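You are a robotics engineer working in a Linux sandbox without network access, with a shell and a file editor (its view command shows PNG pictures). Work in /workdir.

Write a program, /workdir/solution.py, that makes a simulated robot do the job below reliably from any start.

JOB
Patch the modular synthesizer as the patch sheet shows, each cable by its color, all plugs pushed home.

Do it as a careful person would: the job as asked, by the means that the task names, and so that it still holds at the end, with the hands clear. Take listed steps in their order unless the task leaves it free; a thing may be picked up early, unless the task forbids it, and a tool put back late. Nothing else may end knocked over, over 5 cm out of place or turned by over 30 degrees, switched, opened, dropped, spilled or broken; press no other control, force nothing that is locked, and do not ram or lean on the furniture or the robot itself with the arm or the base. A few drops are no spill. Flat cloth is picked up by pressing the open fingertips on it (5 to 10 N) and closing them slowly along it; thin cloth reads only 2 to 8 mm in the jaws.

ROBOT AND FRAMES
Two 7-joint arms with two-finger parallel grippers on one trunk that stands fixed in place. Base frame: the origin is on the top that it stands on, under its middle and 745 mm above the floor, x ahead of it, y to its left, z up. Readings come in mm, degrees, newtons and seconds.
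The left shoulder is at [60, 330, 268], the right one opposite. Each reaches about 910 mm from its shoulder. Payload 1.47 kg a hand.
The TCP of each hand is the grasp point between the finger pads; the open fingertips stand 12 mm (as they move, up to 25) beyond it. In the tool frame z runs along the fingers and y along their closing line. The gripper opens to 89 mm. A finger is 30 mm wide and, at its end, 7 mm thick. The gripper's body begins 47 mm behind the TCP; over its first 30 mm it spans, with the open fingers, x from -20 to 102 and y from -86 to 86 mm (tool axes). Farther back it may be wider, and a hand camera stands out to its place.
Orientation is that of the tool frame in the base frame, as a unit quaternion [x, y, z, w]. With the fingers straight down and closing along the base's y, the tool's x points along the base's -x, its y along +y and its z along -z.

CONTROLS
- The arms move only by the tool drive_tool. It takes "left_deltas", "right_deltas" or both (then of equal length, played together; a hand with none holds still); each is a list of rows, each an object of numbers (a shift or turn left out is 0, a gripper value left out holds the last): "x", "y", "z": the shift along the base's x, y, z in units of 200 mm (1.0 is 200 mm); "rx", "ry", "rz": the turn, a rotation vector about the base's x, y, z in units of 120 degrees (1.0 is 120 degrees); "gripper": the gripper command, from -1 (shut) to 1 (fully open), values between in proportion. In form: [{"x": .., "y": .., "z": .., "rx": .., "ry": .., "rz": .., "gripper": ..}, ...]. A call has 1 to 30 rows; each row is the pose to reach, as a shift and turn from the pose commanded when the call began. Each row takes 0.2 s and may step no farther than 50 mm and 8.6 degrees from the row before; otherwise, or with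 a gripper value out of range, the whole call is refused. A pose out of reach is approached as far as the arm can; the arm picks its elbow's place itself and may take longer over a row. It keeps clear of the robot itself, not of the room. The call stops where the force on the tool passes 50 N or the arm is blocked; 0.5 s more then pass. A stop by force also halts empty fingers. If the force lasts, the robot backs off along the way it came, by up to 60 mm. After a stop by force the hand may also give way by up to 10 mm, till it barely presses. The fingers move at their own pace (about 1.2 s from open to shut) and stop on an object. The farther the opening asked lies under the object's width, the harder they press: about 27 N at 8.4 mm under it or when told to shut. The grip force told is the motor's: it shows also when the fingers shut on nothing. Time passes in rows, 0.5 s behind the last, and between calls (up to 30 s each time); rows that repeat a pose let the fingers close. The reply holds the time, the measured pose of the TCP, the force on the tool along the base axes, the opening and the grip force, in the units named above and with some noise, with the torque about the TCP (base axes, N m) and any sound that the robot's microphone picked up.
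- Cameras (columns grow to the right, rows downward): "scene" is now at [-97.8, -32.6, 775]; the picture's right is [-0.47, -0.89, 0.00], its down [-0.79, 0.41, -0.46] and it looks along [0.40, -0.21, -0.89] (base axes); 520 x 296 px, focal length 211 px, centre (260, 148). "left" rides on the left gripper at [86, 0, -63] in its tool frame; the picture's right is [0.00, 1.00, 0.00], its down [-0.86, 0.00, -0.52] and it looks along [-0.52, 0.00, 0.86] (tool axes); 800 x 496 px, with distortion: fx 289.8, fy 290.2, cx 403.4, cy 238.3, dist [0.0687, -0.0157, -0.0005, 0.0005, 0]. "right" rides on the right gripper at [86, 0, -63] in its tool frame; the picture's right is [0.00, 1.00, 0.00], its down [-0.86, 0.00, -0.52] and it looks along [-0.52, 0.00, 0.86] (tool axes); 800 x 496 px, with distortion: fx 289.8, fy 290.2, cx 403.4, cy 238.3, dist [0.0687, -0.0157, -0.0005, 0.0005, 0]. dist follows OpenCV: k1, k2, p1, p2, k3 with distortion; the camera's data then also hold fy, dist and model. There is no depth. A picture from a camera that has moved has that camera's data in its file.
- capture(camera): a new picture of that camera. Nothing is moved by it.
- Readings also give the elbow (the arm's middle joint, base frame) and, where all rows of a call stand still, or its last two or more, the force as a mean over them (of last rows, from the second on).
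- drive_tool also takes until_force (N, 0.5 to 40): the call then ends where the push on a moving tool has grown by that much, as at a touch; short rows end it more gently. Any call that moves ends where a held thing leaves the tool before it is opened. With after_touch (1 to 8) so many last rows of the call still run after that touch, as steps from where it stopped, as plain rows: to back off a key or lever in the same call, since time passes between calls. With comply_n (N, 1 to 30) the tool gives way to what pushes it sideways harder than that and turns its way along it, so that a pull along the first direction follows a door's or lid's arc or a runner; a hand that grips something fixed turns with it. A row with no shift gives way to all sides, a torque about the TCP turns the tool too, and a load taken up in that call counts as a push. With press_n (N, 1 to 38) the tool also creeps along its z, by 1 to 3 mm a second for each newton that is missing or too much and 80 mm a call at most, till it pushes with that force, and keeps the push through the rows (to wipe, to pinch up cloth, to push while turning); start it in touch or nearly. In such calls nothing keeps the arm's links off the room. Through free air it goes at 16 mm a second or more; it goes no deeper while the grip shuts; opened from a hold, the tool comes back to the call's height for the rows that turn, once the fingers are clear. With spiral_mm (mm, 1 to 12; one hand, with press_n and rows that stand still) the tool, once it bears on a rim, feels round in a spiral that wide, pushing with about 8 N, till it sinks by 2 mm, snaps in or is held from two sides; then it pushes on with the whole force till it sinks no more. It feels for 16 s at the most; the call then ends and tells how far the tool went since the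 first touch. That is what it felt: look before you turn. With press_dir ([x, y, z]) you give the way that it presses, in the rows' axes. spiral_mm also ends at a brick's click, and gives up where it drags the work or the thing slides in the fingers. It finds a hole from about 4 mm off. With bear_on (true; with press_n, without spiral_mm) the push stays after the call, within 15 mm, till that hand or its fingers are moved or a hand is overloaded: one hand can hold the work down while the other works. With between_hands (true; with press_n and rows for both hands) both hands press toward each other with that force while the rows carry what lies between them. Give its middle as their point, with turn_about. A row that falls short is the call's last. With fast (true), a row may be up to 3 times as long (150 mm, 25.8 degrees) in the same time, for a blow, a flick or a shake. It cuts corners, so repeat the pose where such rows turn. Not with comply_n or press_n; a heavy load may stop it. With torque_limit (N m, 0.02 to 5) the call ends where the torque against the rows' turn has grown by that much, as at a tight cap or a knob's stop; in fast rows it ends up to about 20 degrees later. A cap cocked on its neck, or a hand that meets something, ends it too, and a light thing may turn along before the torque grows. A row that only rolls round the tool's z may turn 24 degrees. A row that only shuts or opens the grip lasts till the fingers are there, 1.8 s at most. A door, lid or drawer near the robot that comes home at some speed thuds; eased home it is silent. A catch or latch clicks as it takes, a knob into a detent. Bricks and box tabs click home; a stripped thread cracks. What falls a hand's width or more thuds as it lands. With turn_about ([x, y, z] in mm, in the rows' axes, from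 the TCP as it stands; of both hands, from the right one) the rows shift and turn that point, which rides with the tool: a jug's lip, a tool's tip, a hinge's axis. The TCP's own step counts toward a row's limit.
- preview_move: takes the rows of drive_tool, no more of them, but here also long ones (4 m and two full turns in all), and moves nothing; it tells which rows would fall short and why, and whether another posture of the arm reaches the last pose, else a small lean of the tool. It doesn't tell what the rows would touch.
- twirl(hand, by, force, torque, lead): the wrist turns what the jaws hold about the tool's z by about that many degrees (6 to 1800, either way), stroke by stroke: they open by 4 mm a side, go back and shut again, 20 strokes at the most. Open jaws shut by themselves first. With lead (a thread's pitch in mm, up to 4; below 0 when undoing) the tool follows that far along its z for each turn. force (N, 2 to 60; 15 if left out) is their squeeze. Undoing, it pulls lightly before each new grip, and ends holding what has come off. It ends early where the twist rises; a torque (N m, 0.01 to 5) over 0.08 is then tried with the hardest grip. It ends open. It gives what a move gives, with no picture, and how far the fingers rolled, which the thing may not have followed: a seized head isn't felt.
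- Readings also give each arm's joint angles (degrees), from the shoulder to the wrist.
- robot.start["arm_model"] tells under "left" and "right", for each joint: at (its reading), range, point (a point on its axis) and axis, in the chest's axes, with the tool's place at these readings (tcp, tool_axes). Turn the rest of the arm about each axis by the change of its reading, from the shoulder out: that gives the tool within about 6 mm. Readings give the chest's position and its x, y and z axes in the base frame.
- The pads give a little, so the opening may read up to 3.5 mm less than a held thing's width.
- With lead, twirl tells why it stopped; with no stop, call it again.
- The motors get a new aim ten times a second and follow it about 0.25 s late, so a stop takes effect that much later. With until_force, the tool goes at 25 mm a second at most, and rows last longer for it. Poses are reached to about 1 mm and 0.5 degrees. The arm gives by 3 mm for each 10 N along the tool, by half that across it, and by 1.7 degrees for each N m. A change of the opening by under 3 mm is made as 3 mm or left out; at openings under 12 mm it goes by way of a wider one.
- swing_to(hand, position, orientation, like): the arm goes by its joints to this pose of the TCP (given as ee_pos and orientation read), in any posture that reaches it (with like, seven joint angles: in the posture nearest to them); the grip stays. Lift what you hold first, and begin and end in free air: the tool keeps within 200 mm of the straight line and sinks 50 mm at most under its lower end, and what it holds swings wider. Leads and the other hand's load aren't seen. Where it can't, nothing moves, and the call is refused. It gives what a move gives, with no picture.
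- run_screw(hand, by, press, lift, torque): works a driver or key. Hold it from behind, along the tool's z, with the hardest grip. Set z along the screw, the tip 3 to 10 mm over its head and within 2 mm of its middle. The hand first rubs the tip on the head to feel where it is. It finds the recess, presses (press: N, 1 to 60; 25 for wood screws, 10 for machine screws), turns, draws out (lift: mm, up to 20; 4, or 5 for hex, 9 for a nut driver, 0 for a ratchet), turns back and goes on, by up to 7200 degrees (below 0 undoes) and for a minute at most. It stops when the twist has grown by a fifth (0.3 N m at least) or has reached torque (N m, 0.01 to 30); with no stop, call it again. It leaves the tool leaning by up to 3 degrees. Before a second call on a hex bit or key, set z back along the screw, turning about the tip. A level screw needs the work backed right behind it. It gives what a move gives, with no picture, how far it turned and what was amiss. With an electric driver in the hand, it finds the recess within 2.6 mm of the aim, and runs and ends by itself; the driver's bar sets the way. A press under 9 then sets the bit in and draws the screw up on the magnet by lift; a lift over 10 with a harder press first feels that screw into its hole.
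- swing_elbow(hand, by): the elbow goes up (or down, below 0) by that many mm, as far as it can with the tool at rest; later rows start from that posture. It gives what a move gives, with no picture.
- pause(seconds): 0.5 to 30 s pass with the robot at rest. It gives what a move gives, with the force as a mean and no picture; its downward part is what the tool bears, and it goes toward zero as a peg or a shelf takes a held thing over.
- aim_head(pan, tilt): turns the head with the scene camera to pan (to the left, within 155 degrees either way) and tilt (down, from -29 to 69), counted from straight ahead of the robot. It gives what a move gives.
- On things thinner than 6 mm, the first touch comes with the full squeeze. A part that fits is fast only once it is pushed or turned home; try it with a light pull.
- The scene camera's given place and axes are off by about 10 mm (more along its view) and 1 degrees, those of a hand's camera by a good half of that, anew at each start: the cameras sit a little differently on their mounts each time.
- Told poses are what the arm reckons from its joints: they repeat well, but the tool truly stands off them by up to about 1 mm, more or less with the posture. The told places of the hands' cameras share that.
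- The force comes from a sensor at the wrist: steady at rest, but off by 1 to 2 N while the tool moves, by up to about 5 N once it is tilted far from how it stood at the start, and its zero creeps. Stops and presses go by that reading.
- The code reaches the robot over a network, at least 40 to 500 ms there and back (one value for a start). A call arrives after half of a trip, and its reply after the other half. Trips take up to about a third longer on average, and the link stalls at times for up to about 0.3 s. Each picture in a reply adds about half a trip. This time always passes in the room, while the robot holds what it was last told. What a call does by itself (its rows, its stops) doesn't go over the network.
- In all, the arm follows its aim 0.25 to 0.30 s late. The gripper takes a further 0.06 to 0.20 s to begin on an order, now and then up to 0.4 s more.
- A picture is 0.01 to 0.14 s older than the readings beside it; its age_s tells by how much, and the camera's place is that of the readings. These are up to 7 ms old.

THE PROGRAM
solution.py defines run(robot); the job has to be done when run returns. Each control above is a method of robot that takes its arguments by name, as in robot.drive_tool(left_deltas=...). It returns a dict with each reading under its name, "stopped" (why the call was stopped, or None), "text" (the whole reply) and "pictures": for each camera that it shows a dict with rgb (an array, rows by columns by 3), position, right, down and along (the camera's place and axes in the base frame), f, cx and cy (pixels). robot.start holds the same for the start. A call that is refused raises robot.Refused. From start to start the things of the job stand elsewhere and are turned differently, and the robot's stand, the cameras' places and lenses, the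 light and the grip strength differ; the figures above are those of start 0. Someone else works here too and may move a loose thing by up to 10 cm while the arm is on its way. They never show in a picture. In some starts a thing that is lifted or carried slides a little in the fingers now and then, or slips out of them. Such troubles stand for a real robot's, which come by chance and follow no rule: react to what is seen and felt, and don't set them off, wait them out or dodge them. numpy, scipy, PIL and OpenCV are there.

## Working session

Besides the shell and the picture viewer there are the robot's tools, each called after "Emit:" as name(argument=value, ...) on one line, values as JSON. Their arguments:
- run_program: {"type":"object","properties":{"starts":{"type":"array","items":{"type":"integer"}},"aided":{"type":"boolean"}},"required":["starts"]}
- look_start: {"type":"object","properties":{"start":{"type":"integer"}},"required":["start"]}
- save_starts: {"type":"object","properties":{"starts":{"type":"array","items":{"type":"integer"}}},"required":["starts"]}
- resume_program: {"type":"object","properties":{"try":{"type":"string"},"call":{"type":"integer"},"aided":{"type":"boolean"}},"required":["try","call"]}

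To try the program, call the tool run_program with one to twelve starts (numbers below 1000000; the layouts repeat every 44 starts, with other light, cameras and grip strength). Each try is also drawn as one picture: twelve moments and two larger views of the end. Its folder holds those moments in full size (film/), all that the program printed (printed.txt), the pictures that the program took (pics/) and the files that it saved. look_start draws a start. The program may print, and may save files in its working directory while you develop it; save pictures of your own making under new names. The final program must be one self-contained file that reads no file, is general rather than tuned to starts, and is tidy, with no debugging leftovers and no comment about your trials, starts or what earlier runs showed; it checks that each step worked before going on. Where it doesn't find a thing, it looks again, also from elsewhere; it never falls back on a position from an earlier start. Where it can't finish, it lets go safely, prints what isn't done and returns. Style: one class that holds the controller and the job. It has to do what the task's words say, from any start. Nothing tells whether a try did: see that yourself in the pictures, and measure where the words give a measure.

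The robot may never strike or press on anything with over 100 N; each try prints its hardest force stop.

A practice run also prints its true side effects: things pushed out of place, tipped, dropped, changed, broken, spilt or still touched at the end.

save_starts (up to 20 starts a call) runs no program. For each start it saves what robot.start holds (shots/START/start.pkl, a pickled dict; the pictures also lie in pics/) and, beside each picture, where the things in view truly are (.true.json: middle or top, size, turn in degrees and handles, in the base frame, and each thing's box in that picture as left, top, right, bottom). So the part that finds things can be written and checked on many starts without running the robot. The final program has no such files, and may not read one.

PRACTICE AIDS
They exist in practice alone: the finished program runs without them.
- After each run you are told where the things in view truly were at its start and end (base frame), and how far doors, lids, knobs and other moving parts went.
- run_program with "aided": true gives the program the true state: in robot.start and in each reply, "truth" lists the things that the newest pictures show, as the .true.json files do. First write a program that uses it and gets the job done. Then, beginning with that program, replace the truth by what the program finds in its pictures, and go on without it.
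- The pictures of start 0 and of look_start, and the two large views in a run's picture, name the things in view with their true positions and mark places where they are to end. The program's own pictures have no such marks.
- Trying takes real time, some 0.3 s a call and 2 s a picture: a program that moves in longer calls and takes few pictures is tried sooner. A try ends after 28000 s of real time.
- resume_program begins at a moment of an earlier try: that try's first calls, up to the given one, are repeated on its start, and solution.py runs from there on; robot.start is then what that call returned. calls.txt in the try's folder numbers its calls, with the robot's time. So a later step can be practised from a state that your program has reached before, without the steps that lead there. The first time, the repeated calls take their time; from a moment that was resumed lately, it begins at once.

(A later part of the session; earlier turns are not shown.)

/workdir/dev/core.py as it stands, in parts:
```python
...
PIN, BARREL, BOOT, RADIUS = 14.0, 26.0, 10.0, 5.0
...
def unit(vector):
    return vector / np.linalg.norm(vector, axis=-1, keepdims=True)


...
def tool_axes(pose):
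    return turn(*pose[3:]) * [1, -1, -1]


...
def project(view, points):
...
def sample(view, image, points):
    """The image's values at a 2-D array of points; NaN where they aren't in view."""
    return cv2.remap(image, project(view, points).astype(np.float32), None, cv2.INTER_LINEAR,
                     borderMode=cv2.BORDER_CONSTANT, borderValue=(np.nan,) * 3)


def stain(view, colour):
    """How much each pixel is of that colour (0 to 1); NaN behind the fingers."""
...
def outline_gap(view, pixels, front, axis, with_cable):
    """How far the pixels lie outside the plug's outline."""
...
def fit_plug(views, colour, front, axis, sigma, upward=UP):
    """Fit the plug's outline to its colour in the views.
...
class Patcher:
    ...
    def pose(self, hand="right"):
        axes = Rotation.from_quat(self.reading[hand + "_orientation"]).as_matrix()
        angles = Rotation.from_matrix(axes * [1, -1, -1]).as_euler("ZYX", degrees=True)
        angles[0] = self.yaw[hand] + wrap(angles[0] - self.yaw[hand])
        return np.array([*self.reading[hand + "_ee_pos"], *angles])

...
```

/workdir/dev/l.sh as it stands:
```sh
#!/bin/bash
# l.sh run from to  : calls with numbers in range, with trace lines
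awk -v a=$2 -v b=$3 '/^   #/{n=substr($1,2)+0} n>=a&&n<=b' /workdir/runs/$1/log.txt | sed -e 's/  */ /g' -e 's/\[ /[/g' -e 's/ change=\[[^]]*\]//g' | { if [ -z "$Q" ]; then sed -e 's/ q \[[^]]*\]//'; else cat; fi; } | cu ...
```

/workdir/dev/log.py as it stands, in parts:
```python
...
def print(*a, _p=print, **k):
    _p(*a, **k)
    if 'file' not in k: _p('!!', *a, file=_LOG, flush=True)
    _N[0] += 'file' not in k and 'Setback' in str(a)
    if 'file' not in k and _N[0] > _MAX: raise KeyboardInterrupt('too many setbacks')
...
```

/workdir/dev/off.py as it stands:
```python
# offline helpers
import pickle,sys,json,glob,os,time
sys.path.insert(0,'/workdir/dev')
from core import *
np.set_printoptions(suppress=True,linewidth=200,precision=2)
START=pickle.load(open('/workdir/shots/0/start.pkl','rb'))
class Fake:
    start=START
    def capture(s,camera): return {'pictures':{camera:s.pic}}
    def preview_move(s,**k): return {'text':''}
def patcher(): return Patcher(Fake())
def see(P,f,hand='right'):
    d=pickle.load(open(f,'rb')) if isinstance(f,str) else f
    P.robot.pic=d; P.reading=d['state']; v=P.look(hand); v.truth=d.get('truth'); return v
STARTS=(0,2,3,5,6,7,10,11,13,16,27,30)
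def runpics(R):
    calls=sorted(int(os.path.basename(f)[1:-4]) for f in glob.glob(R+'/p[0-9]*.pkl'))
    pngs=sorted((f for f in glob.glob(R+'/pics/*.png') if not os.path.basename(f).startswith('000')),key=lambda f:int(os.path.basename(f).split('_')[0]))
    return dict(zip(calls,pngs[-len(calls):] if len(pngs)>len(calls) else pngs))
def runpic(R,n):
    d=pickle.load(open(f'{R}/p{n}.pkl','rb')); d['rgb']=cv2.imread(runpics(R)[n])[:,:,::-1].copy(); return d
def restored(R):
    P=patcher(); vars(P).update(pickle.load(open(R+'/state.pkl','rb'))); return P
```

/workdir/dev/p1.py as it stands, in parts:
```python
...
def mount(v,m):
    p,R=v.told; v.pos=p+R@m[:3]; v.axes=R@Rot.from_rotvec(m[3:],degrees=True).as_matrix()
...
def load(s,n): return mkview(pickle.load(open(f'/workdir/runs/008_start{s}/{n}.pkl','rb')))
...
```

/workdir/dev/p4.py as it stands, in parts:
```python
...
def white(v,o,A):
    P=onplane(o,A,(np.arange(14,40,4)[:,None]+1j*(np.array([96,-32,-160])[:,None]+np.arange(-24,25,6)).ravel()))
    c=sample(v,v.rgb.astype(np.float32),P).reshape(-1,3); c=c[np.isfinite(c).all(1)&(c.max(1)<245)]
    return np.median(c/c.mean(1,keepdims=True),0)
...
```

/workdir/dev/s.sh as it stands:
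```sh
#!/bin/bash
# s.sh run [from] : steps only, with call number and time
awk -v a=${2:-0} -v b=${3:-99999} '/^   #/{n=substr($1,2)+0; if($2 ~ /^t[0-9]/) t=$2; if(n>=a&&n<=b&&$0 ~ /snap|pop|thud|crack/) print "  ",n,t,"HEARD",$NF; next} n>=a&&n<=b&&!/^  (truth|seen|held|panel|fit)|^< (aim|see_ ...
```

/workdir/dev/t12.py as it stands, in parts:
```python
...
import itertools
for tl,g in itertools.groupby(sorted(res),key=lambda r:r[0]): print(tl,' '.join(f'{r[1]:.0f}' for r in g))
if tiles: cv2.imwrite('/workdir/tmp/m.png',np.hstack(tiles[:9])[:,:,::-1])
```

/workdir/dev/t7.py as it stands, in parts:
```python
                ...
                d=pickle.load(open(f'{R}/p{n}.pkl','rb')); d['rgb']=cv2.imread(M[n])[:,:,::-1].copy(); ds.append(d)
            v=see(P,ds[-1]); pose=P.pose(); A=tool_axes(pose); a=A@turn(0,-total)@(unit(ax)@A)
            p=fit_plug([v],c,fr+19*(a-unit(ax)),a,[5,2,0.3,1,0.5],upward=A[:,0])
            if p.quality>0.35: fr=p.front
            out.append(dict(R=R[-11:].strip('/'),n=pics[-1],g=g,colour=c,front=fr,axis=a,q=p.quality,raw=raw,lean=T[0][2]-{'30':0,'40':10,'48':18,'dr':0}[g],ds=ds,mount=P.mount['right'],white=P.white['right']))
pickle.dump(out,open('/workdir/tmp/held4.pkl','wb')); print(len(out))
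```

View /workdir/tmp/m.png

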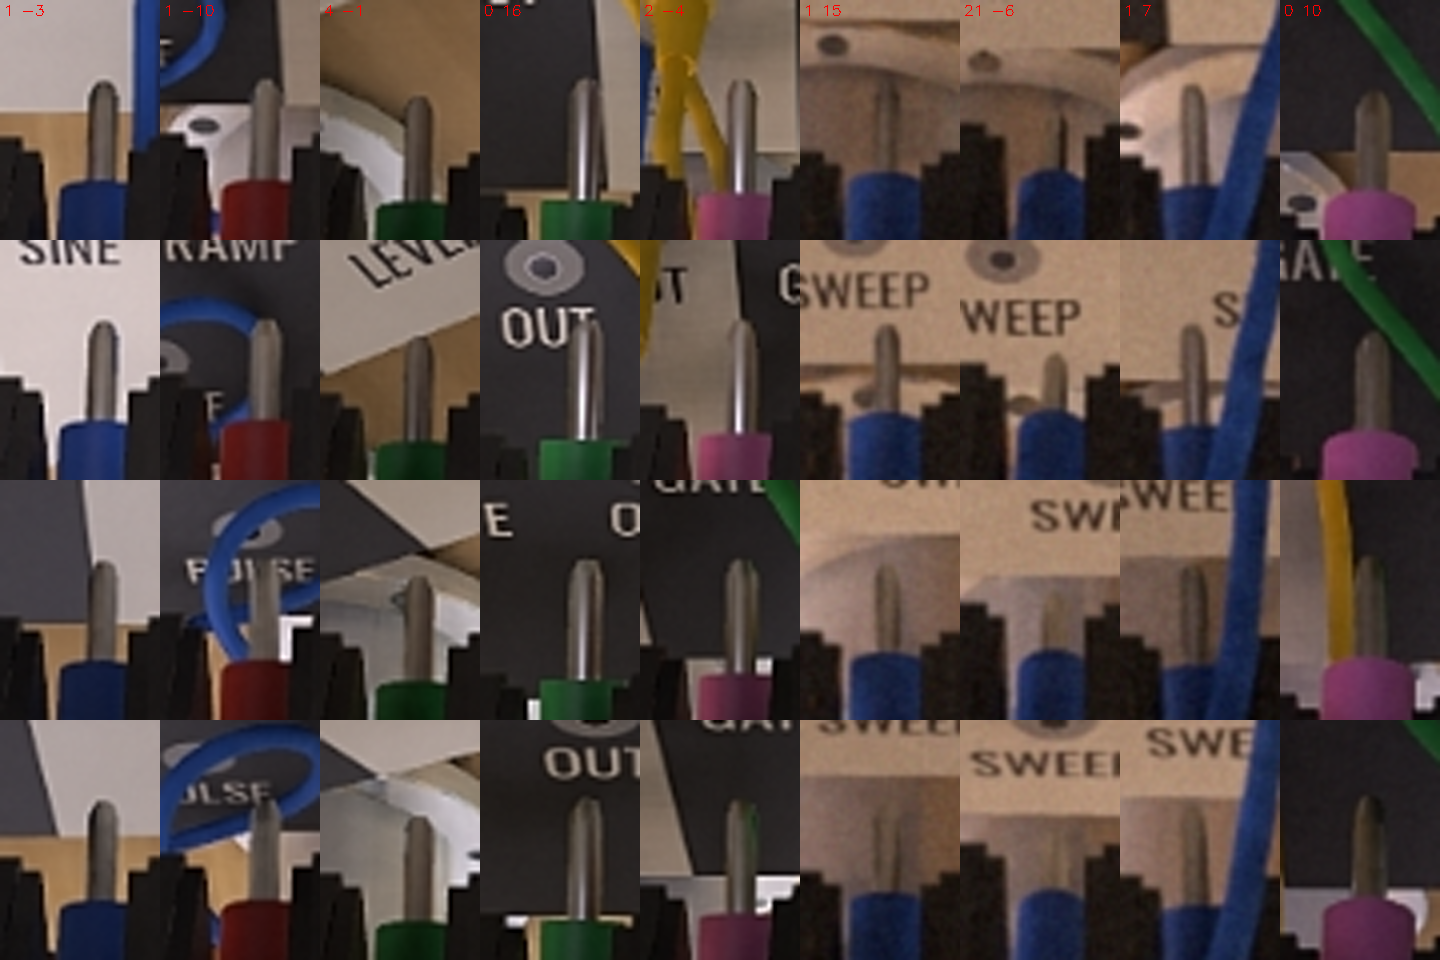

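```bash
cd /workdir/dev && sed -i 's/            v=see(P,ds\[-1\]); pose=P.pose()/            v=see(P,ds[-1]); pose=P.pose()/' t7.py && sed -i 's/if p.quality>0.35: fr=p.front/fr0,a0=fr,a\n            if p.quality>0.35: fr,a=p.front,p.axis/' t7.py && python3 t7.py && cat > t14.py <<'EOF'
from off import *
from scipy.ndimage import gaussian_filter as gf2
import itertools
H=pickle.load(open('/workdir/tmp/held4.pkl','rb')); P=patcher()
def lean2(views,colour,front,axis,dbg=False):
    step=0.1
    along,across=np.arange(-8,26,step),np.arange(-4,4.01,step)
    sight=unit(front-views[-1].place)
    points=front+along[:,None,None]*axis+np.outer(across,unit(np.cross(axis,sight)))
    slant=sight@axis/np.linalg.norm(np.cross(sight,axis))
    tint=np.median([np.nan_to_num(sample(views[-1],stain(v,colour),points)[:,34:47].mean(1)) for v in views],0)
    strips=np.nan_to_num([sample(views[-1],v.rgb/v.white.astype(np.float32),points) for v in views])
    chroma=(np.ptp(strips,axis=3)/(strips.max(3)+8))[:,:,34:47].mean(2)
    rim=along[np.argmin(gaussian_filter1d(np.median(chroma,0),5,order=1)*(abs(along-RADIUS*slant)<3))]
    L=np.log(strips+15)
    ge=np.linalg.norm(gf2(L,(0,4,3,0),order=(0,1,0,0)),axis=3)*10
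    gs=np.linalg.norm(gf2(L,(0,4,3,0),order=(0,0,1,0)),axis=3)*10
    cap=np.clip(ge[:,:,35:46].mean(2)-0.7*np.minimum(ge[:,:,10],ge[:,:,70]),0,CL)
    side=np.clip(np.minimum(gs[:,:,18:28].max(2),gs[:,:,53:63].max(2)),0,CL)
    k=np.zeros(101); k[10:38]=1/28; k[55:83]=-1/28
    drop=np.array([np.correlate(s,k,'same') for s in side])
    score=cap.mean(0)+W*drop.mean(0)
    leans=np.degrees((along-rim-(PIN-RADIUS*slant-0.25))/(RADIUS+PIN*slant+2.3))
    score=score*(abs(leans)<25)
    i=score.argmax()
    other=(score*(abs(along-along[i])>1.5)).max()
    return leans[i],score[i],other,rim-RADIUS*slant
V=[]
for h in H:
    P.mount['right']=h['mount']; P.white['right']=h['white']; V.append([see(P,d) for d in h['ds']])
for CL,W in ((0.5,1),(0.3,1),(0.8,1),(0.5,2),(0.5,0.5)):
    R=[(h['lean'],*lean2(vs,h['colour'],h['front'],h['axis']),h['R'],h['n'],h['g'],h['q']) for h,vs in zip(H,V)]
    e=np.array([r[1]-r[0] for r in R if r[0]<15]); print(CL,W,'med',np.median(e).round(1),'mad',np.median(abs(e-np.median(e))).round(2),'out',(abs(e)>3.8).sum(),'min score',min(r[2] for r in R).round(2))
    if (CL,W)==(0.5,1):
        for r in R:
            if abs(r[1]-r[0])>3 or r[2]<0.25: print('   ',np.round(r[:5],2),r[5:])
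        for tl,g in itertools.groupby(sorted(R),key=lambda r:r[0]): print(tl,' '.join(f'{r[1]:.0f}' for r in g))
EOF
python3 t14.py
```

```text
64
0.5 1 med 0.2 mad 1.7 out 14 min score 0.08
    [  1.   -24.75   0.26   0.26  -1.78] ('018_start1', 215, '30', np.float32(0.7753478))
    [ 1.   -3.53  0.56  0.38  0.05] ('018_start1', 414, '30', np.float32(0.40815958))
    [  1.   -15.56   0.22   0.08  -0.23] ('018_start4', 54, '30', np.float32(0.8443946))
    [ 1.   -0.46  0.14  0.07  0.05] ('018_start4', 91, '30', np.float32(0.85912526))
    [ 1.   -8.02  0.4   0.39 -0.1 ] ('018_start4', 175, '30', np.float32(0.7886238))
    [  3.   -16.61   0.44   0.25  -0.27] ('018_start4', 213, '30', np.float32(0.70617986))
    [1.   9.05 0.22 0.15 0.28] ('018_start4', 301, '30', np.float32(0.74175775))
    [ 1.    9.63  0.37  0.22 -0.06] ('018_start4', 339, '30', np.float32(0.8069976))
    [ 0.   14.97  0.25  0.06  0.39] ('018_start4', 457, '48', np.float32(0.8528145))
    [  2.   -16.97   0.16   0.04  -0.13] ('018_start4', 538, '30', np.float32(0.8118603))
    [ 2.   -4.94  0.2   0.13 -0.02] ('018_start4', 576, '40', np.float32(0.78178746))
    [ 20.   -24.83   0.2    0.12   0.2 ] ('018_start6', 107, '30', np.float32(0.87488365))
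    [21.   -3.02  0.15  0.08  0.3 ] ('018_start6', 119, '30', np.float32(0.8814121))
    [ 1.   -5.54  0.24  0.23  0.12] ('018_start6', 260, '40', np.float32(0.5593016))
    [  3.   -15.54   0.08   0.08   0.34] ('018_start6', 726, '30', np.float32(0.48829636))
    [ 1.    4.08  0.74  0.37 -0.26] ('018_start7', 360, '40', np.float32(0.84401536))
    [ 0.    4.7   0.68  0.29 -0.37] ('018_start7', 373, '40', np.float32(0.80574197))
    [ 1.    4.68  0.62  0.26 -0.17] ('018_start7', 386, '40', np.float32(0.87116027))
    [ 0.    7.37  0.45  0.4  -0.53] ('018_start7', 882, 'dr', np.float32(0.89375937))
0 2 2 2 2 2 5 7 15
1 -25 -16 -8 -6 -4 -2 -1 -0 0 0 0 1 1 1 1 1 1 1 2 2 2 2 2 2 2 2 3 3 3 3 3 3 4 5 9 10
2 -17 -5 -1 -1 0 0 1 1 2
3 -17 -16 2 3 4 5
4 1 4
5 6
20 -25
21 -3
0.3 1 med 0.8 mad 1.6 out 13 min score 0.08
0.8 1 med 0.4 mad 1.6 out 15 min score 0.08
0.5 2 med 0.3 mad 1.66 out 15 min score 0.08
0.5 0.5 med 0.6 mad 1.47 out 12 min score 0.08
```

```bash
cd /workdir/dev && cat > t15.py <<'EOF'
from off import *
H=pickle.load(open('/workdir/tmp/held4.pkl','rb')); P=patcher()
T=[]
for h in H:
    if (h['R'],h['n']) not in [('018_start1',215),('018_start1',414),('018_start4',54),('018_start4',175),('018_start4',213),('018_start4',339),('018_start4',457),('018_start6',92),('018_start6',260),('018_start6',726),('018_start7',373),('018_start7',882)]: continue
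    P.mount['right']=h['mount']; P.white['right']=h['white']; views=[see(P,d) for d in h['ds']]
    front,axis=h['front'],h['axis']
    along,across=np.arange(-4,22,.125),np.arange(-7,7.01,.125)
    sight=unit(front-views[-1].place)
    points=front+along[:,None,None]*axis+np.outer(across,unit(np.cross(axis,sight)))
    t=np.vstack([np.nan_to_num(sample(views[-1],v.rgb,points)) for v in views]).astype(np.uint8); t[::4,56]=(255,0,0); t[:,-2:]=0
    T.append(t)
cv2.imwrite('/workdir/tmp/m.png',np.hstack(T)[:,:,::-1])
EOF
python3 t15.py
```

```text
(no output)
```

View /workdir/tmp/m.png

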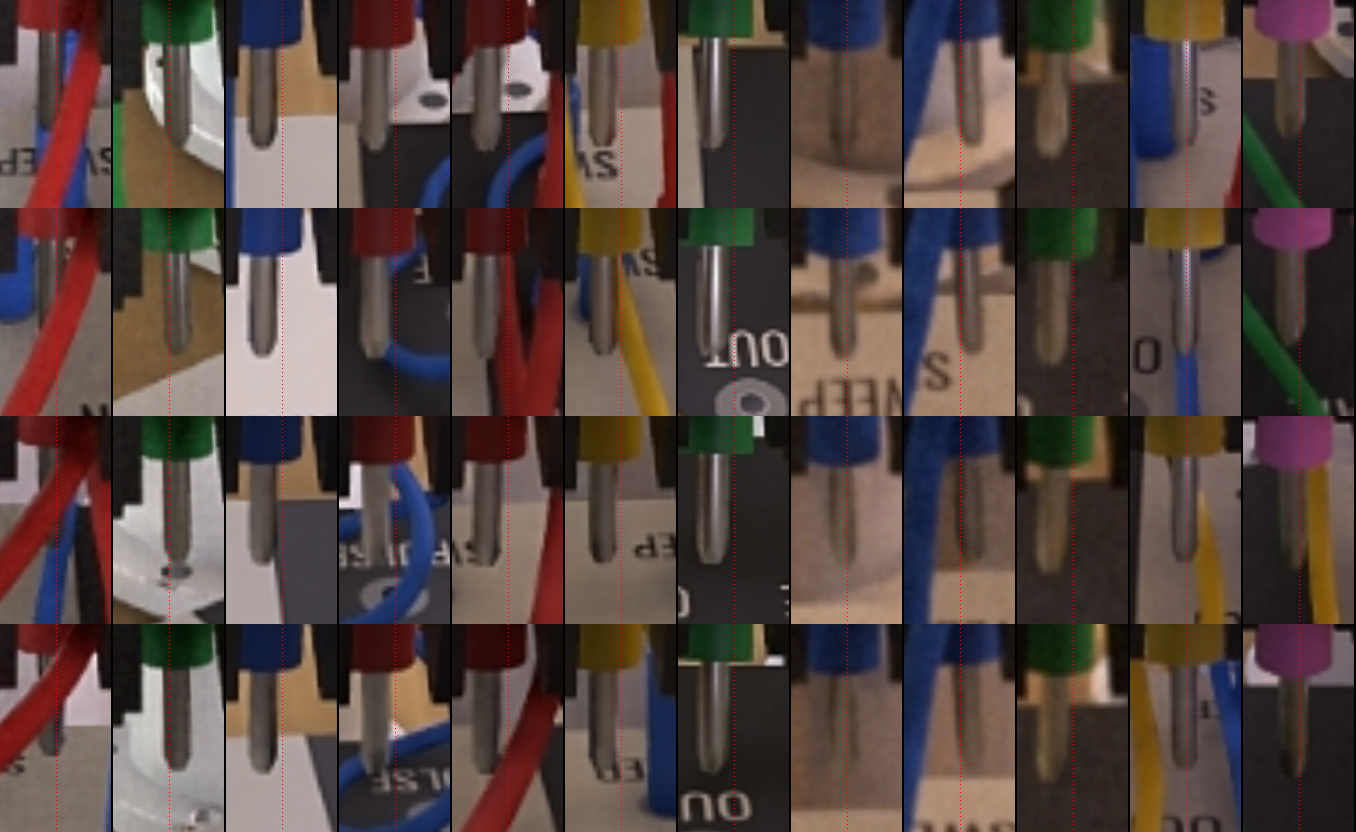

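```bash
cd /workdir/dev && grep -h "panel {" ../runs/018_*/log.txt | cut -c1-160; cat > t15.py <<'EOF'
from off import *
H=pickle.load(open('/workdir/tmp/held4.pkl','rb')); P=patcher()
T=[]
for h in H:
    if (h['R'],h['n']) not in [('018_start1',414),('018_start4',54),('018_start4',457),('018_start6',726)]: continue
    P.mount['right']=h['mount']; P.white['right']=h['white']; v=see(P,h['ds'][-1]); pose=P.pose(); A=tool_axes(pose)
    front,axis=h['front'],h['axis']; print(h['R'],((front-pose[:3])@A).round(1),(axis@A).round(2),h['q'])
    c=project(v,front-5*axis).astype(int); im=v.rgb.copy(); im[v.hidden]=im[v.hidden]*0.7+[0,60,60]
    ys,xs=np.mgrid[c[1]-70:c[1]+70,c[0]-30:c[0]+30]; g=outline_gap(v,np.stack([xs,ys],-1).reshape(-1,2),front,axis,False).reshape(xs.shape)
    t=im[c[1]-70:c[1]+70,c[0]-30:c[0]+30]; t[abs(g)<0.5]=(255,255,255)
    T.append(cv2.resize(t.astype(np.uint8),None,fx=5,fy=5,interpolation=cv2.INTER_NEAREST))
cv2.imwrite('/workdir/tmp/m.png',np.hstack(T)[:,:,::-1])
EOF
python3 t15.py
```

```text
  panel {origin=[ 243.6 -299.1   54.3] yaw=-0.96} mount [4.38, -0.63, 7.21, 0.6, -0.83, -0.19] white [1.1100000143051147, 1.0, 0.8999999761581421]
  panel {origin=[ 238.  -303.4   54.8] yaw=1.40} mount [9.39, 0.11, -2.7, -0.85, -0.45, 0.24] white [1.1200000047683716, 0.9900000095367432, 0.8899999856948853]
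  panel {origin=[ 252.7 -300.3   54.6] yaw=-0.66} mount [5.76, 3.1, -13.46, -0.25, 0.56, -0.3] white [1.2200000286102295, 0.9800000190734863, 0.800000011920929]
  panel {origin=[ 247.  -303.1   54.7] yaw=-1.32} mount [2.63, 2.87, 4.83, 0.38, 0.02, -0.46] white [1.149999976158142, 0.9599999785423279, 0.8899999856948853]
018_start1 [-5.5  1.4 34.2] [0.5  0.01 0.86] 0.40815958
018_start4 [-5.2 -3.6 36.1] [ 0.5  -0.01  0.87] 0.8443946
018_start4 [ 1.8 -3.5 35.7] [ 0.74 -0.    0.67] 0.8528145
018_start6 [-4.4 -2.5 37.7] [ 0.5  -0.    0.86] 0.48829636
```

View /workdir/tmp/m.png

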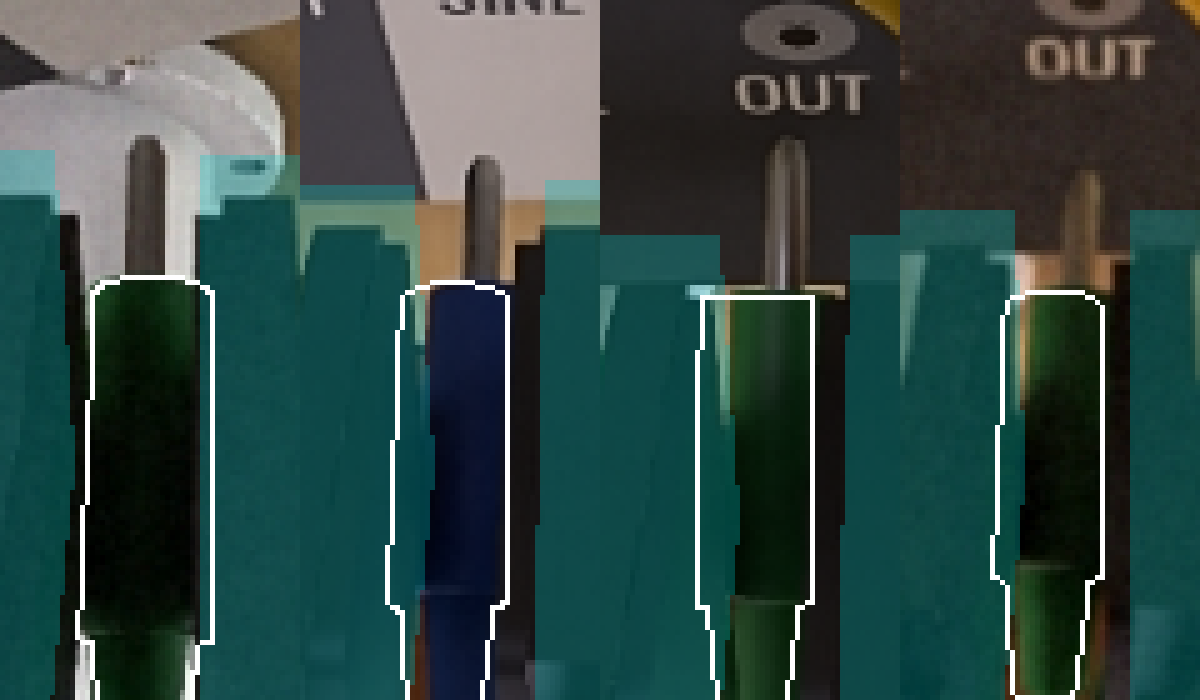

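```bash
cd /workdir/dev && python3 - <<'EOF'
s=open('t7.py').read()
s=s.replace("p=fit_plug([v],c,fr+19*(a-unit(ax)),a,[5,2,0.3,1,0.5],upward=A[:,0])","fr=fr+19*(a-unit(ax)); fr=pose[:3]+A@((fr-pose[:3])@A*[1,0,1])\n            p=fit_plug([v],c,fr,a,[5,2,0.3,1,0.5],upward=A[:,0])")
s=s.replace("fr,a=p.front,p.axis","fr=pose[:3]+A@((p.front-pose[:3])@A*[1,0,1])")
open('t7.py','w').write(s)
EOF
python3 t7.py && cat > t14.py <<'EOF'
from off import *
from scipy.ndimage import gaussian_filter
import itertools
H=pickle.load(open('/workdir/tmp/held4.pkl','rb')); P=patcher()
def see_pin(views,front,axis):
    along,across=np.arange(-8,26,0.125),np.arange(-6,6.1,0.125)
    sight=unit(front-views[-1].place)
    slant=sight@axis/np.linalg.norm(np.cross(sight,axis))
    points=front+along[:,None,None]*axis+np.outer(across,unit(np.cross(axis,sight)))
    strips=np.nan_to_num([sample(views[-1],v.rgb/v.white.astype(np.float32),points) for v in views])
    chroma=np.ptp(strips,axis=3)/(strips.max(3)+8)
    ends,flanks=(np.minimum(8*np.linalg.norm(gaussian_filter(np.log(strips+15),(0,3,2.5,0),order),axis=3),CL) for order in ((0,1,0,0),(0,0,1,0)))
    bar=np.sqrt(np.roll(flanks,BW,2)*np.roll(flanks,-BW,2))*(chroma<0.55)
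    prof=bar[:,(along>5)&(along<12)].mean((0,1))*(abs(across)<2.6)
    m=prof.argmax()
    rim=along[np.argmin(gaussian_filter(np.median(chroma[:,:,m-5:m+6].mean(2),0),4,1)*(abs(along-RADIUS*slant)<3))]
    cap=np.maximum(ends[:,:,m-4:m+5].mean(2)-0.7*np.minimum(ends[:,:,m-24],ends[:,:,m+24]),0)
    cap=cap*(gaussian_filter((chroma[:,:,m]>0.55)*1.,(0,6))<0.05)
    k=np.zeros(81); k[8:30]=1/22; k[44:66]=-1/22
    score=cap.mean(0)+W*np.correlate(bar[:,:,m].mean(0),k,'same')
    leans=np.degrees((along-rim-(PIN-RADIUS*slant-0.25))/(RADIUS+PIN*slant+2.3))
    score=score*(abs(leans)<25)
    i=score.argmax()
    other=(score*(abs(along-along[i])>1.5)).max()
    return leans[i],score[i],other,rim-RADIUS*slant,across[m],prof[m]
V=[]
for h in H:
    P.mount['right']=h['mount']; P.white['right']=h['white']; V.append([see(P,d) for d in h['ds']])
for CL,W,BW in ((0.5,1,14),(0.3,1,14),(0.8,1,14),(0.5,2,14),(0.5,0.5,14),(0.5,1,13)):
    R=[(h['lean'],*see_pin(vs,h['front'],h['axis']),h['R'],h['n'],h['g']) for h,vs in zip(H,V)]
    e=np.array([r[1]-r[0] for r in R if r[0]<15]); print(CL,W,BW,'med',np.median(e).round(1),'mad',np.median(abs(e-np.median(e))).round(2),'out',(abs(e)>3.8).sum(),'min score',min(r[2] for r in R).round(2))
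    if (CL,W,BW)==(0.5,1,14):
        for r in R:
            if abs(r[1]-r[0])>3 or r[2]<0.2: print('   ',np.round(r[:7],2),r[7:])
        for tl,g in itertools.groupby(sorted(R),key=lambda r:r[0]): print(tl,' '.join(f'{r[1]:.0f}' for r in g))
        for n,g in itertools.groupby(R,key=lambda r:r[7]): print(n,' '.join(f'{r[5]:.1f}' for r in g))
EOF
python3 t14.py
```

```text
64
0.5 1 14 med 1.4 mad 1.34 out 8 min score 0.22
    [1.   5.36 0.63 0.35 0.27 1.25 0.48] ('018_start4', 175, '30')
    [0.   5.18 0.89 0.46 0.29 0.5  0.5 ] ('018_start4', 457, '48')
    [ 20.   -24.1    0.43   0.26  -0.3   -0.75   0.18] ('018_start6', 107, '30')
    [ 21.   -18.31   0.36   0.25   0.32   1.38   0.17] ('018_start6', 119, '30')
    [ 1.    7.73  0.54  0.41  0.02 -0.25  0.45] ('018_start6', 260, '40')
    [1.   5.12 0.64 0.29 0.63 2.38 0.4 ] ('018_start6', 611, '30')
    [ 3.    6.23  0.88  0.37  0.39 -0.25  0.44] ('018_start6', 726, '30')
    [1.   5.7  0.22 0.18 0.   0.   0.29] ('018_start6', 806, '30')
    [ 0.    4.86  0.65  0.37 -0.35  1.25  0.46] ('018_start7', 373, '40')
    [ 1.    4.12  0.61  0.28 -0.1   1.38  0.4 ] ('018_start7', 386, '40')
    [ 1.   -2.05  0.44  0.21  0.11  2.5   0.16] ('018_start7', 506, '40')
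    [0.   3.95 0.67 0.34 0.42 1.   0.48] ('018_start7', 908, 'dr')
    [0.   3.93 0.71 0.39 0.43 1.12 0.48] ('018_start7', 921, 'dr')
    [0.   3.41 0.66 0.32 0.55 1.12 0.47] ('018_start7', 934, 'dr')
0 -0 -0 2 3 4 4 5 5
1 -2 -0 0 0 0 1 1 1 1 1 1 1 1 1 2 2 2 2 2 2 3 3 3 3 3 3 3 3 4 4 4 4 5 5 6 8
2 -0 0 1 1 1 1 2 3 3
3 2 4 5 5 6 6
4 6 6
5 7
20 -24
21 -18
018_start1 0.0 0.0 0.2 -0.5 -0.2 -0.2 -0.5 -0.6 -0.6 -0.1 0.0 -0.5
018_start4 1.4 0.6 1.2 0.9 0.8 1.0 0.8 0.5 0.9 1.1
018_start6 1.5 2.1 -0.8 1.4 1.2 1.4 -0.2 2.1 2.1 1.1 2.1 1.8 2.4 -0.2 0.0 1.8
018_start7 0.9 0.9 1.6 0.8 0.6 1.6 1.2 1.4 0.9 2.5 1.5 1.2 1.2 1.1 1.0 1.2 1.0 0.9 1.1 0.9 1.2 1.2 1.1 1.0 1.1 1.1
0.3 1 14 med 1.2 mad 1.58 out 9 min score 0.16
0.8 1 14 med 1.1 mad 0.99 out 5 min score 0.17
0.5 2 14 med 1.5 mad 1.15 out 9 min score 0.43
0.5 0.5 14 med 1.4 mad 1.32 out 7 min score 0.12
0.5 1 13 med 1.3 mad 1.07 out 6 min score 0.2
```

```bash
cd /workdir/dev && sed -i 's/for CL,W,BW in .*/for CL,W,BW in ((0.8,1,13),(1.2,1,13),(0.8,0.6,13),(0.8,1,12),(2,1,13)):/; s/==(0.5,1,14)/==(0.8,1,13)/; s/slant-0.25))/slant+0.1))/' t14.py && python3 t14.py
```

```text
0.8 1 13 med -0.4 mad 0.94 out 1 min score 0.18
    [ 1.   -2.01  1.44  0.6   0.3  -0.38  0.77] ('018_start1', 294, '30')
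    [ 20.   -24.57   0.62   0.28  -0.3   -0.75   0.22] ('018_start6', 107, '30')
    [ 21.   -24.57   0.46   0.23  -0.18  -0.62   0.21] ('018_start6', 119, '30')
    [ 1.    5.73  0.59  0.52  0.02 -0.25  0.63] ('018_start6', 260, '40')
    [ 1.    2.39  0.18  0.16 -0.12 -0.12  0.28] ('018_start6', 806, '30')
    [1.   2.33 0.19 0.15 0.24 0.12 0.18] ('018_start7', 506, '40')
    [ 2.   -1.56  0.8   0.49  0.52  1.    0.54] ('018_start7', 768, 'dr')
0 -2 -1 -0 0 2 2 2 3
1 -2 -1 -1 -1 -1 -1 -1 -0 -0 -0 -0 -0 -0 -0 0 0 0 0 0 0 1 1 1 1 1 1 1 1 1 2 2 2 2 2 2 6
2 -2 -1 -1 -1 -0 0 1 1 2
3 0 3 3 3 3 5
4 4 5
5 5
20 -25
21 -25
018_start1 0.0 0.0 0.2 0.0 -0.4 -0.1 -0.8 -1.1 -0.5 -0.1 0.0 -0.5
018_start4 1.4 0.6 1.4 0.9 0.9 1.1 0.8 0.5 1.0 1.1
018_start6 1.5 2.0 -0.8 -0.6 1.2 1.4 -0.2 2.0 2.1 1.0 2.1 1.8 2.5 -0.1 -0.1 1.9
018_start7 0.9 0.9 1.6 0.9 0.9 1.8 1.2 1.0 0.8 0.1 1.5 1.2 1.4 1.2 1.0 1.2 1.1 1.0 1.2 0.9 1.2 1.2 1.1 1.0 1.1 1.2
1.2 1 13 med -0.5 mad 1.11 out 2 min score 0.18
0.8 0.6 13 med -0.6 mad 1.0 out 2 min score 0.12
0.8 1 12 med -0.7 mad 1.03 out 3 min score 0.18
2 1 13 med -0.5 mad 1.11 out 1 min score 0.18
```

```bash
cd /workdir && grep -n "STOP" runs/018_*/log.txt | grep -v "changed by as much\|sank and bears\|spiral" | cut -c1-260; dev/s.sh 018_start6 90 300 | cut -c1-200 | grep -v "cover\|set_pin"; dev/s.sh 018_start6 600 730 | cut -c1-200 | grep -v "cover\|set_pin"
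```

```text
runs/018_start1/log.txt:566:   #420 t746 r1 [ 211.8 -475.7   83.1] [-46.   42.2   0. ] F [0.6 0.1 0.1] o 9.6 q [-39, 2, -6, 144, 1, 76, 0]  STOP 1 the force on the tool passed its limit at 50 N (the readings are from after the stop); the commanded po 
133 t268 !! Setback: the blue plug has turned in the fingers.
133 t268 > put_down ()
139 t278 > advance (blue, None)
146 t287 < pick_out ({blue [196.6 -331.8 59.8] [0.794, 0.607, 0.0] 3 q0.81})
146 t287 > move_aside (blue, ({blue [196.6 -331.8 59.8] [0.794, 0.607, 0.0] 3 q0.81}), 2)
152 t302 < plan_station {tip=-12.0-72.0j way=1.0+0.0j floor=54.80 jack=2 cost=26.52}
152 t302 < move_aside False
158 t311 < plan_station {tip=-12.0-72.0j way=1.0+0.0j floor=54.80 jack=2 cost=26.52}
158 t311 > draw_out (2)
164 t326 > note_empty (2)
169 t355 > plug_in (2)
185 t377 > advance (blue, None)
192 t386 < pick_out ({blue [265.9 -400.8 59.8] [-0.968, 0.25, -0.0] 3 q0.90})
192 t386 > move_aside (blue, ({blue [265.9 -400.8 59.8] [-0.968, 0.25, -0.0] 3 q0.90}), 2)
198 t400 < plan_station {tip=-12.0-12.0j way=1.0+0.0j floor=54.80 jack=2 cost=33.00}
198 t400 < move_aside False
204 t409 < plan_station {tip=-12.0-12.0j way=1.0+0.0j floor=54.80 jack=2 cost=33.00}
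204 t409 > draw_out (2)
210 t425 > note_empty (2)
215 t454 > plug_in (2)
232 t494 > advance (blue, None)
239 t503 < pick_out ({blue [287.8 -335. 59.8] [-0.072, 0.997, -0.0] 3 q0.79})
239 t503 > take (40, 29, -16, False, 3.00))
252 t542 > plug_in (13)
267 t566 > push_home (13)
 278 t580 HEARD snap
288 t591 < is_seated True
288 t591 > advance (blue, None)
288 t591 > push_home (2)
603 t1209 > plug_in (14)
620 t1240 > advance (green, None)
627 t1249 < pick_out ({green [242.5 -590.8 14. ] [-0.856, -0.517, 0.0] 3 q0.97})
627 t1249 > take (40, 29, -16, False, 3.00))
641 t1296 > plug_in (9)
649 t1304 !! Setback: the green plug has turned in the fingers.
649 t1304 > put_down ()
655 t1313 > advance (green, None)
662 t1324 < pick_out ()
668 t1335 < pick_out ()
674 t1346 < pick_out ({green [225.9 -438.8 59.8] [0.616, -0.788, 0.0] 2 q0.74})
674 t1346 > move_aside (green, ({green [225.9 -438.8 59.8] [0.616, -0.788, 0.0] 2 q0.74}), 14)
680 t1359 < plan_station {tip=-39.0-324.0j way=1.0+0.0j floor=9.00 jack=14 cost=15.10}
680 t1359 > take (110, 14, 0, False, 3))
692 t1397 > put_down ()
696 t1403 < move_aside True
696 t1403 > advance (green, None)
704 t1418 < pick_out ({green [216. -596.4 14. ] [-0.951, -0.309, -0.0] 3 q0.96})
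704 t1418 > take (30, 30, 0, False, 3.00))
718 t1465 > plug_in (9)
```

```bash
cd /workdir && grep -n "hardest\|69\b" runs/018_start6/printed.txt | head -3; grep -n "limit\|blocked" runs/018_start6/log.txt | cut -c1-330; dev/l.sh 018_start1 413 424 | cut -c1-330 | grep -v truth; dev/l.sh 018_start6 641 652 | cut -c1-200; ls runs/018_start6 | grep -v pkl
```

```text
150:   #110 t241 r3 [ 230.5 -333.8   86.7] [ 0.3 50.6 -0.3] F [ 1.7 -0.7 -3.8] o 9.2 q [57, 7, -57, 146, 3, 81, -5] {'press_n': 7, 'press_dir': [0, 0, -1], 'spiral_mm': 3.5} STOP 3 the force on the tool passed its limit at 69 N (the readings are from after the stop); the commanded po 
 #413 t722 r1 [214.9 -470. 121.2] [-31. 29.9 0.4] F [0.6 0. 0. ] o 9.6 
 #414 PIC 81 right
< see_held {colour=green front=[200. -460.3 94.7] axis=[0.185, -0.106, -0.977] quality=0.4088888} raw lean 12.1 total 12.1 y -0.4
< aim [197.5 -458.5 54.3]
< cover (0, 0)
> set_pin (14, [213.2 -475.3 76.4 -46. 42.2 0. ], 0)
 #415 t724 r4 [212.9 -474.7 95.2] [-46.1 42.1 -0.2] F [0.5 0.1 -0.1] o 9.6 
 #416 t726 r19 [213.7 -475.3 90.4] [-46. 42.1 -0.2] F [0.4 0.3 0.9] o 9.6 {'until_force': 5.0} STOP 7 the force on the tool changed by as much as was asked; the commanded pose now lies on the row's li
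 #417 t743 r3 [213.3 -474.4 82.8] [-46.5 42.4 0.1] F [0.7 0.5 6. ] o 9.6 {'press_n': 7, 'press_dir': [0, 0, -1], 'spiral_mm': 3.5} 
 #418 t744 r1 [214.7 -474. 82.8] [-46.1 42. -0. ] F [1.4 -1.4 8.3] o 9.6 
 #419 t745 r1 [212.6 -475.9 82.5] [-46. 42.1 0.1] F [1.7 0.5 5.1] o 9.6 
 #420 t746 r1 [211.8 -475.7 83.1] [-46. 42.2 0. ] F [0.6 0.1 0.1] o 9.6 STOP 1 the force on the tool passed its limit at 50 N (the readings are from after the stop); the commanded po 
< set_pin True
 #421 t747 r1 [212.2 -476. 82.9] [-46. 42.2 0. ] F [0.4 0.4 0.3] o 19.2 
 #422 t748 r1 [212.2 -476.1 82.9] [-46. 42.2 0. ] F [0.6 0.1 0.5] o 19.2 
 #423 t749 r4 [223.7 -488.3 131.3] [-46. 42.2 0. ] F [0.6 0.2 -0.5] o 19.2 
> advance (green, None)
 #424 t752 r12 [279.6 -539.2 184.9] [-0.1 -0. -0.1] F [0.4 -0.1 0.4] o 19.2 
 #641 t1296 r8 [181. -411.1 165.3] [-0.8 30.1 0.1] F [0.2 1.3 0.3] o 9.6 
> plug_in (9)
 #642 t1298 r7 [276.5 -393.3 153.7] [-0.7 17.9 -0.1] F [0. 1.3 0. ] o 9.6 
 #643 PIC 137 right
 #644 t1300 r1 [275.5 -402.2 143. ] [-0.6 11.9 0.1] F [0.1 1.4 0. ] o 9.6 
 #645 PIC 138 right
 #646 t1302 r2 [275.7 -420.9 132.3] [-0.6 24.4 -0.3] F [0.2 1.5 -0.2] o 9.6 
 #647 PIC 139 right
 #648 t1304 r1 [276. -412. 122.6] [-0.6 29.7 -0. ] F [0. 1.4 -0.1] o 9.6 
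 #649 PIC 140 right
!! Setback: the green plug has turned in the fingers.
> release ()
> put_down ()
 #650 t1307 r19 [275.9 -412.1 103.9] [-0.6 29.7 -0. ] F [-0.4 1.5 0.9] o 9.6 {'until_force': 3.0} STOP 6 the force on the tool changed by as much as was asked; the commanded pose now lies on the row's
 #651 t1308 r1 [276. -412. 104.9] [-0.6 29.4 -0. ] F [-0.3 1.5 0.1] o 9.6 
 #652 t1309 r1 [276. -412. 104.8] [-0.6 29.5 -0. ] F [-0.1 1.3 0. ] o 19.6 
calls.txt
film
film.png
log.txt
pics
printed.txt
solution.py
```

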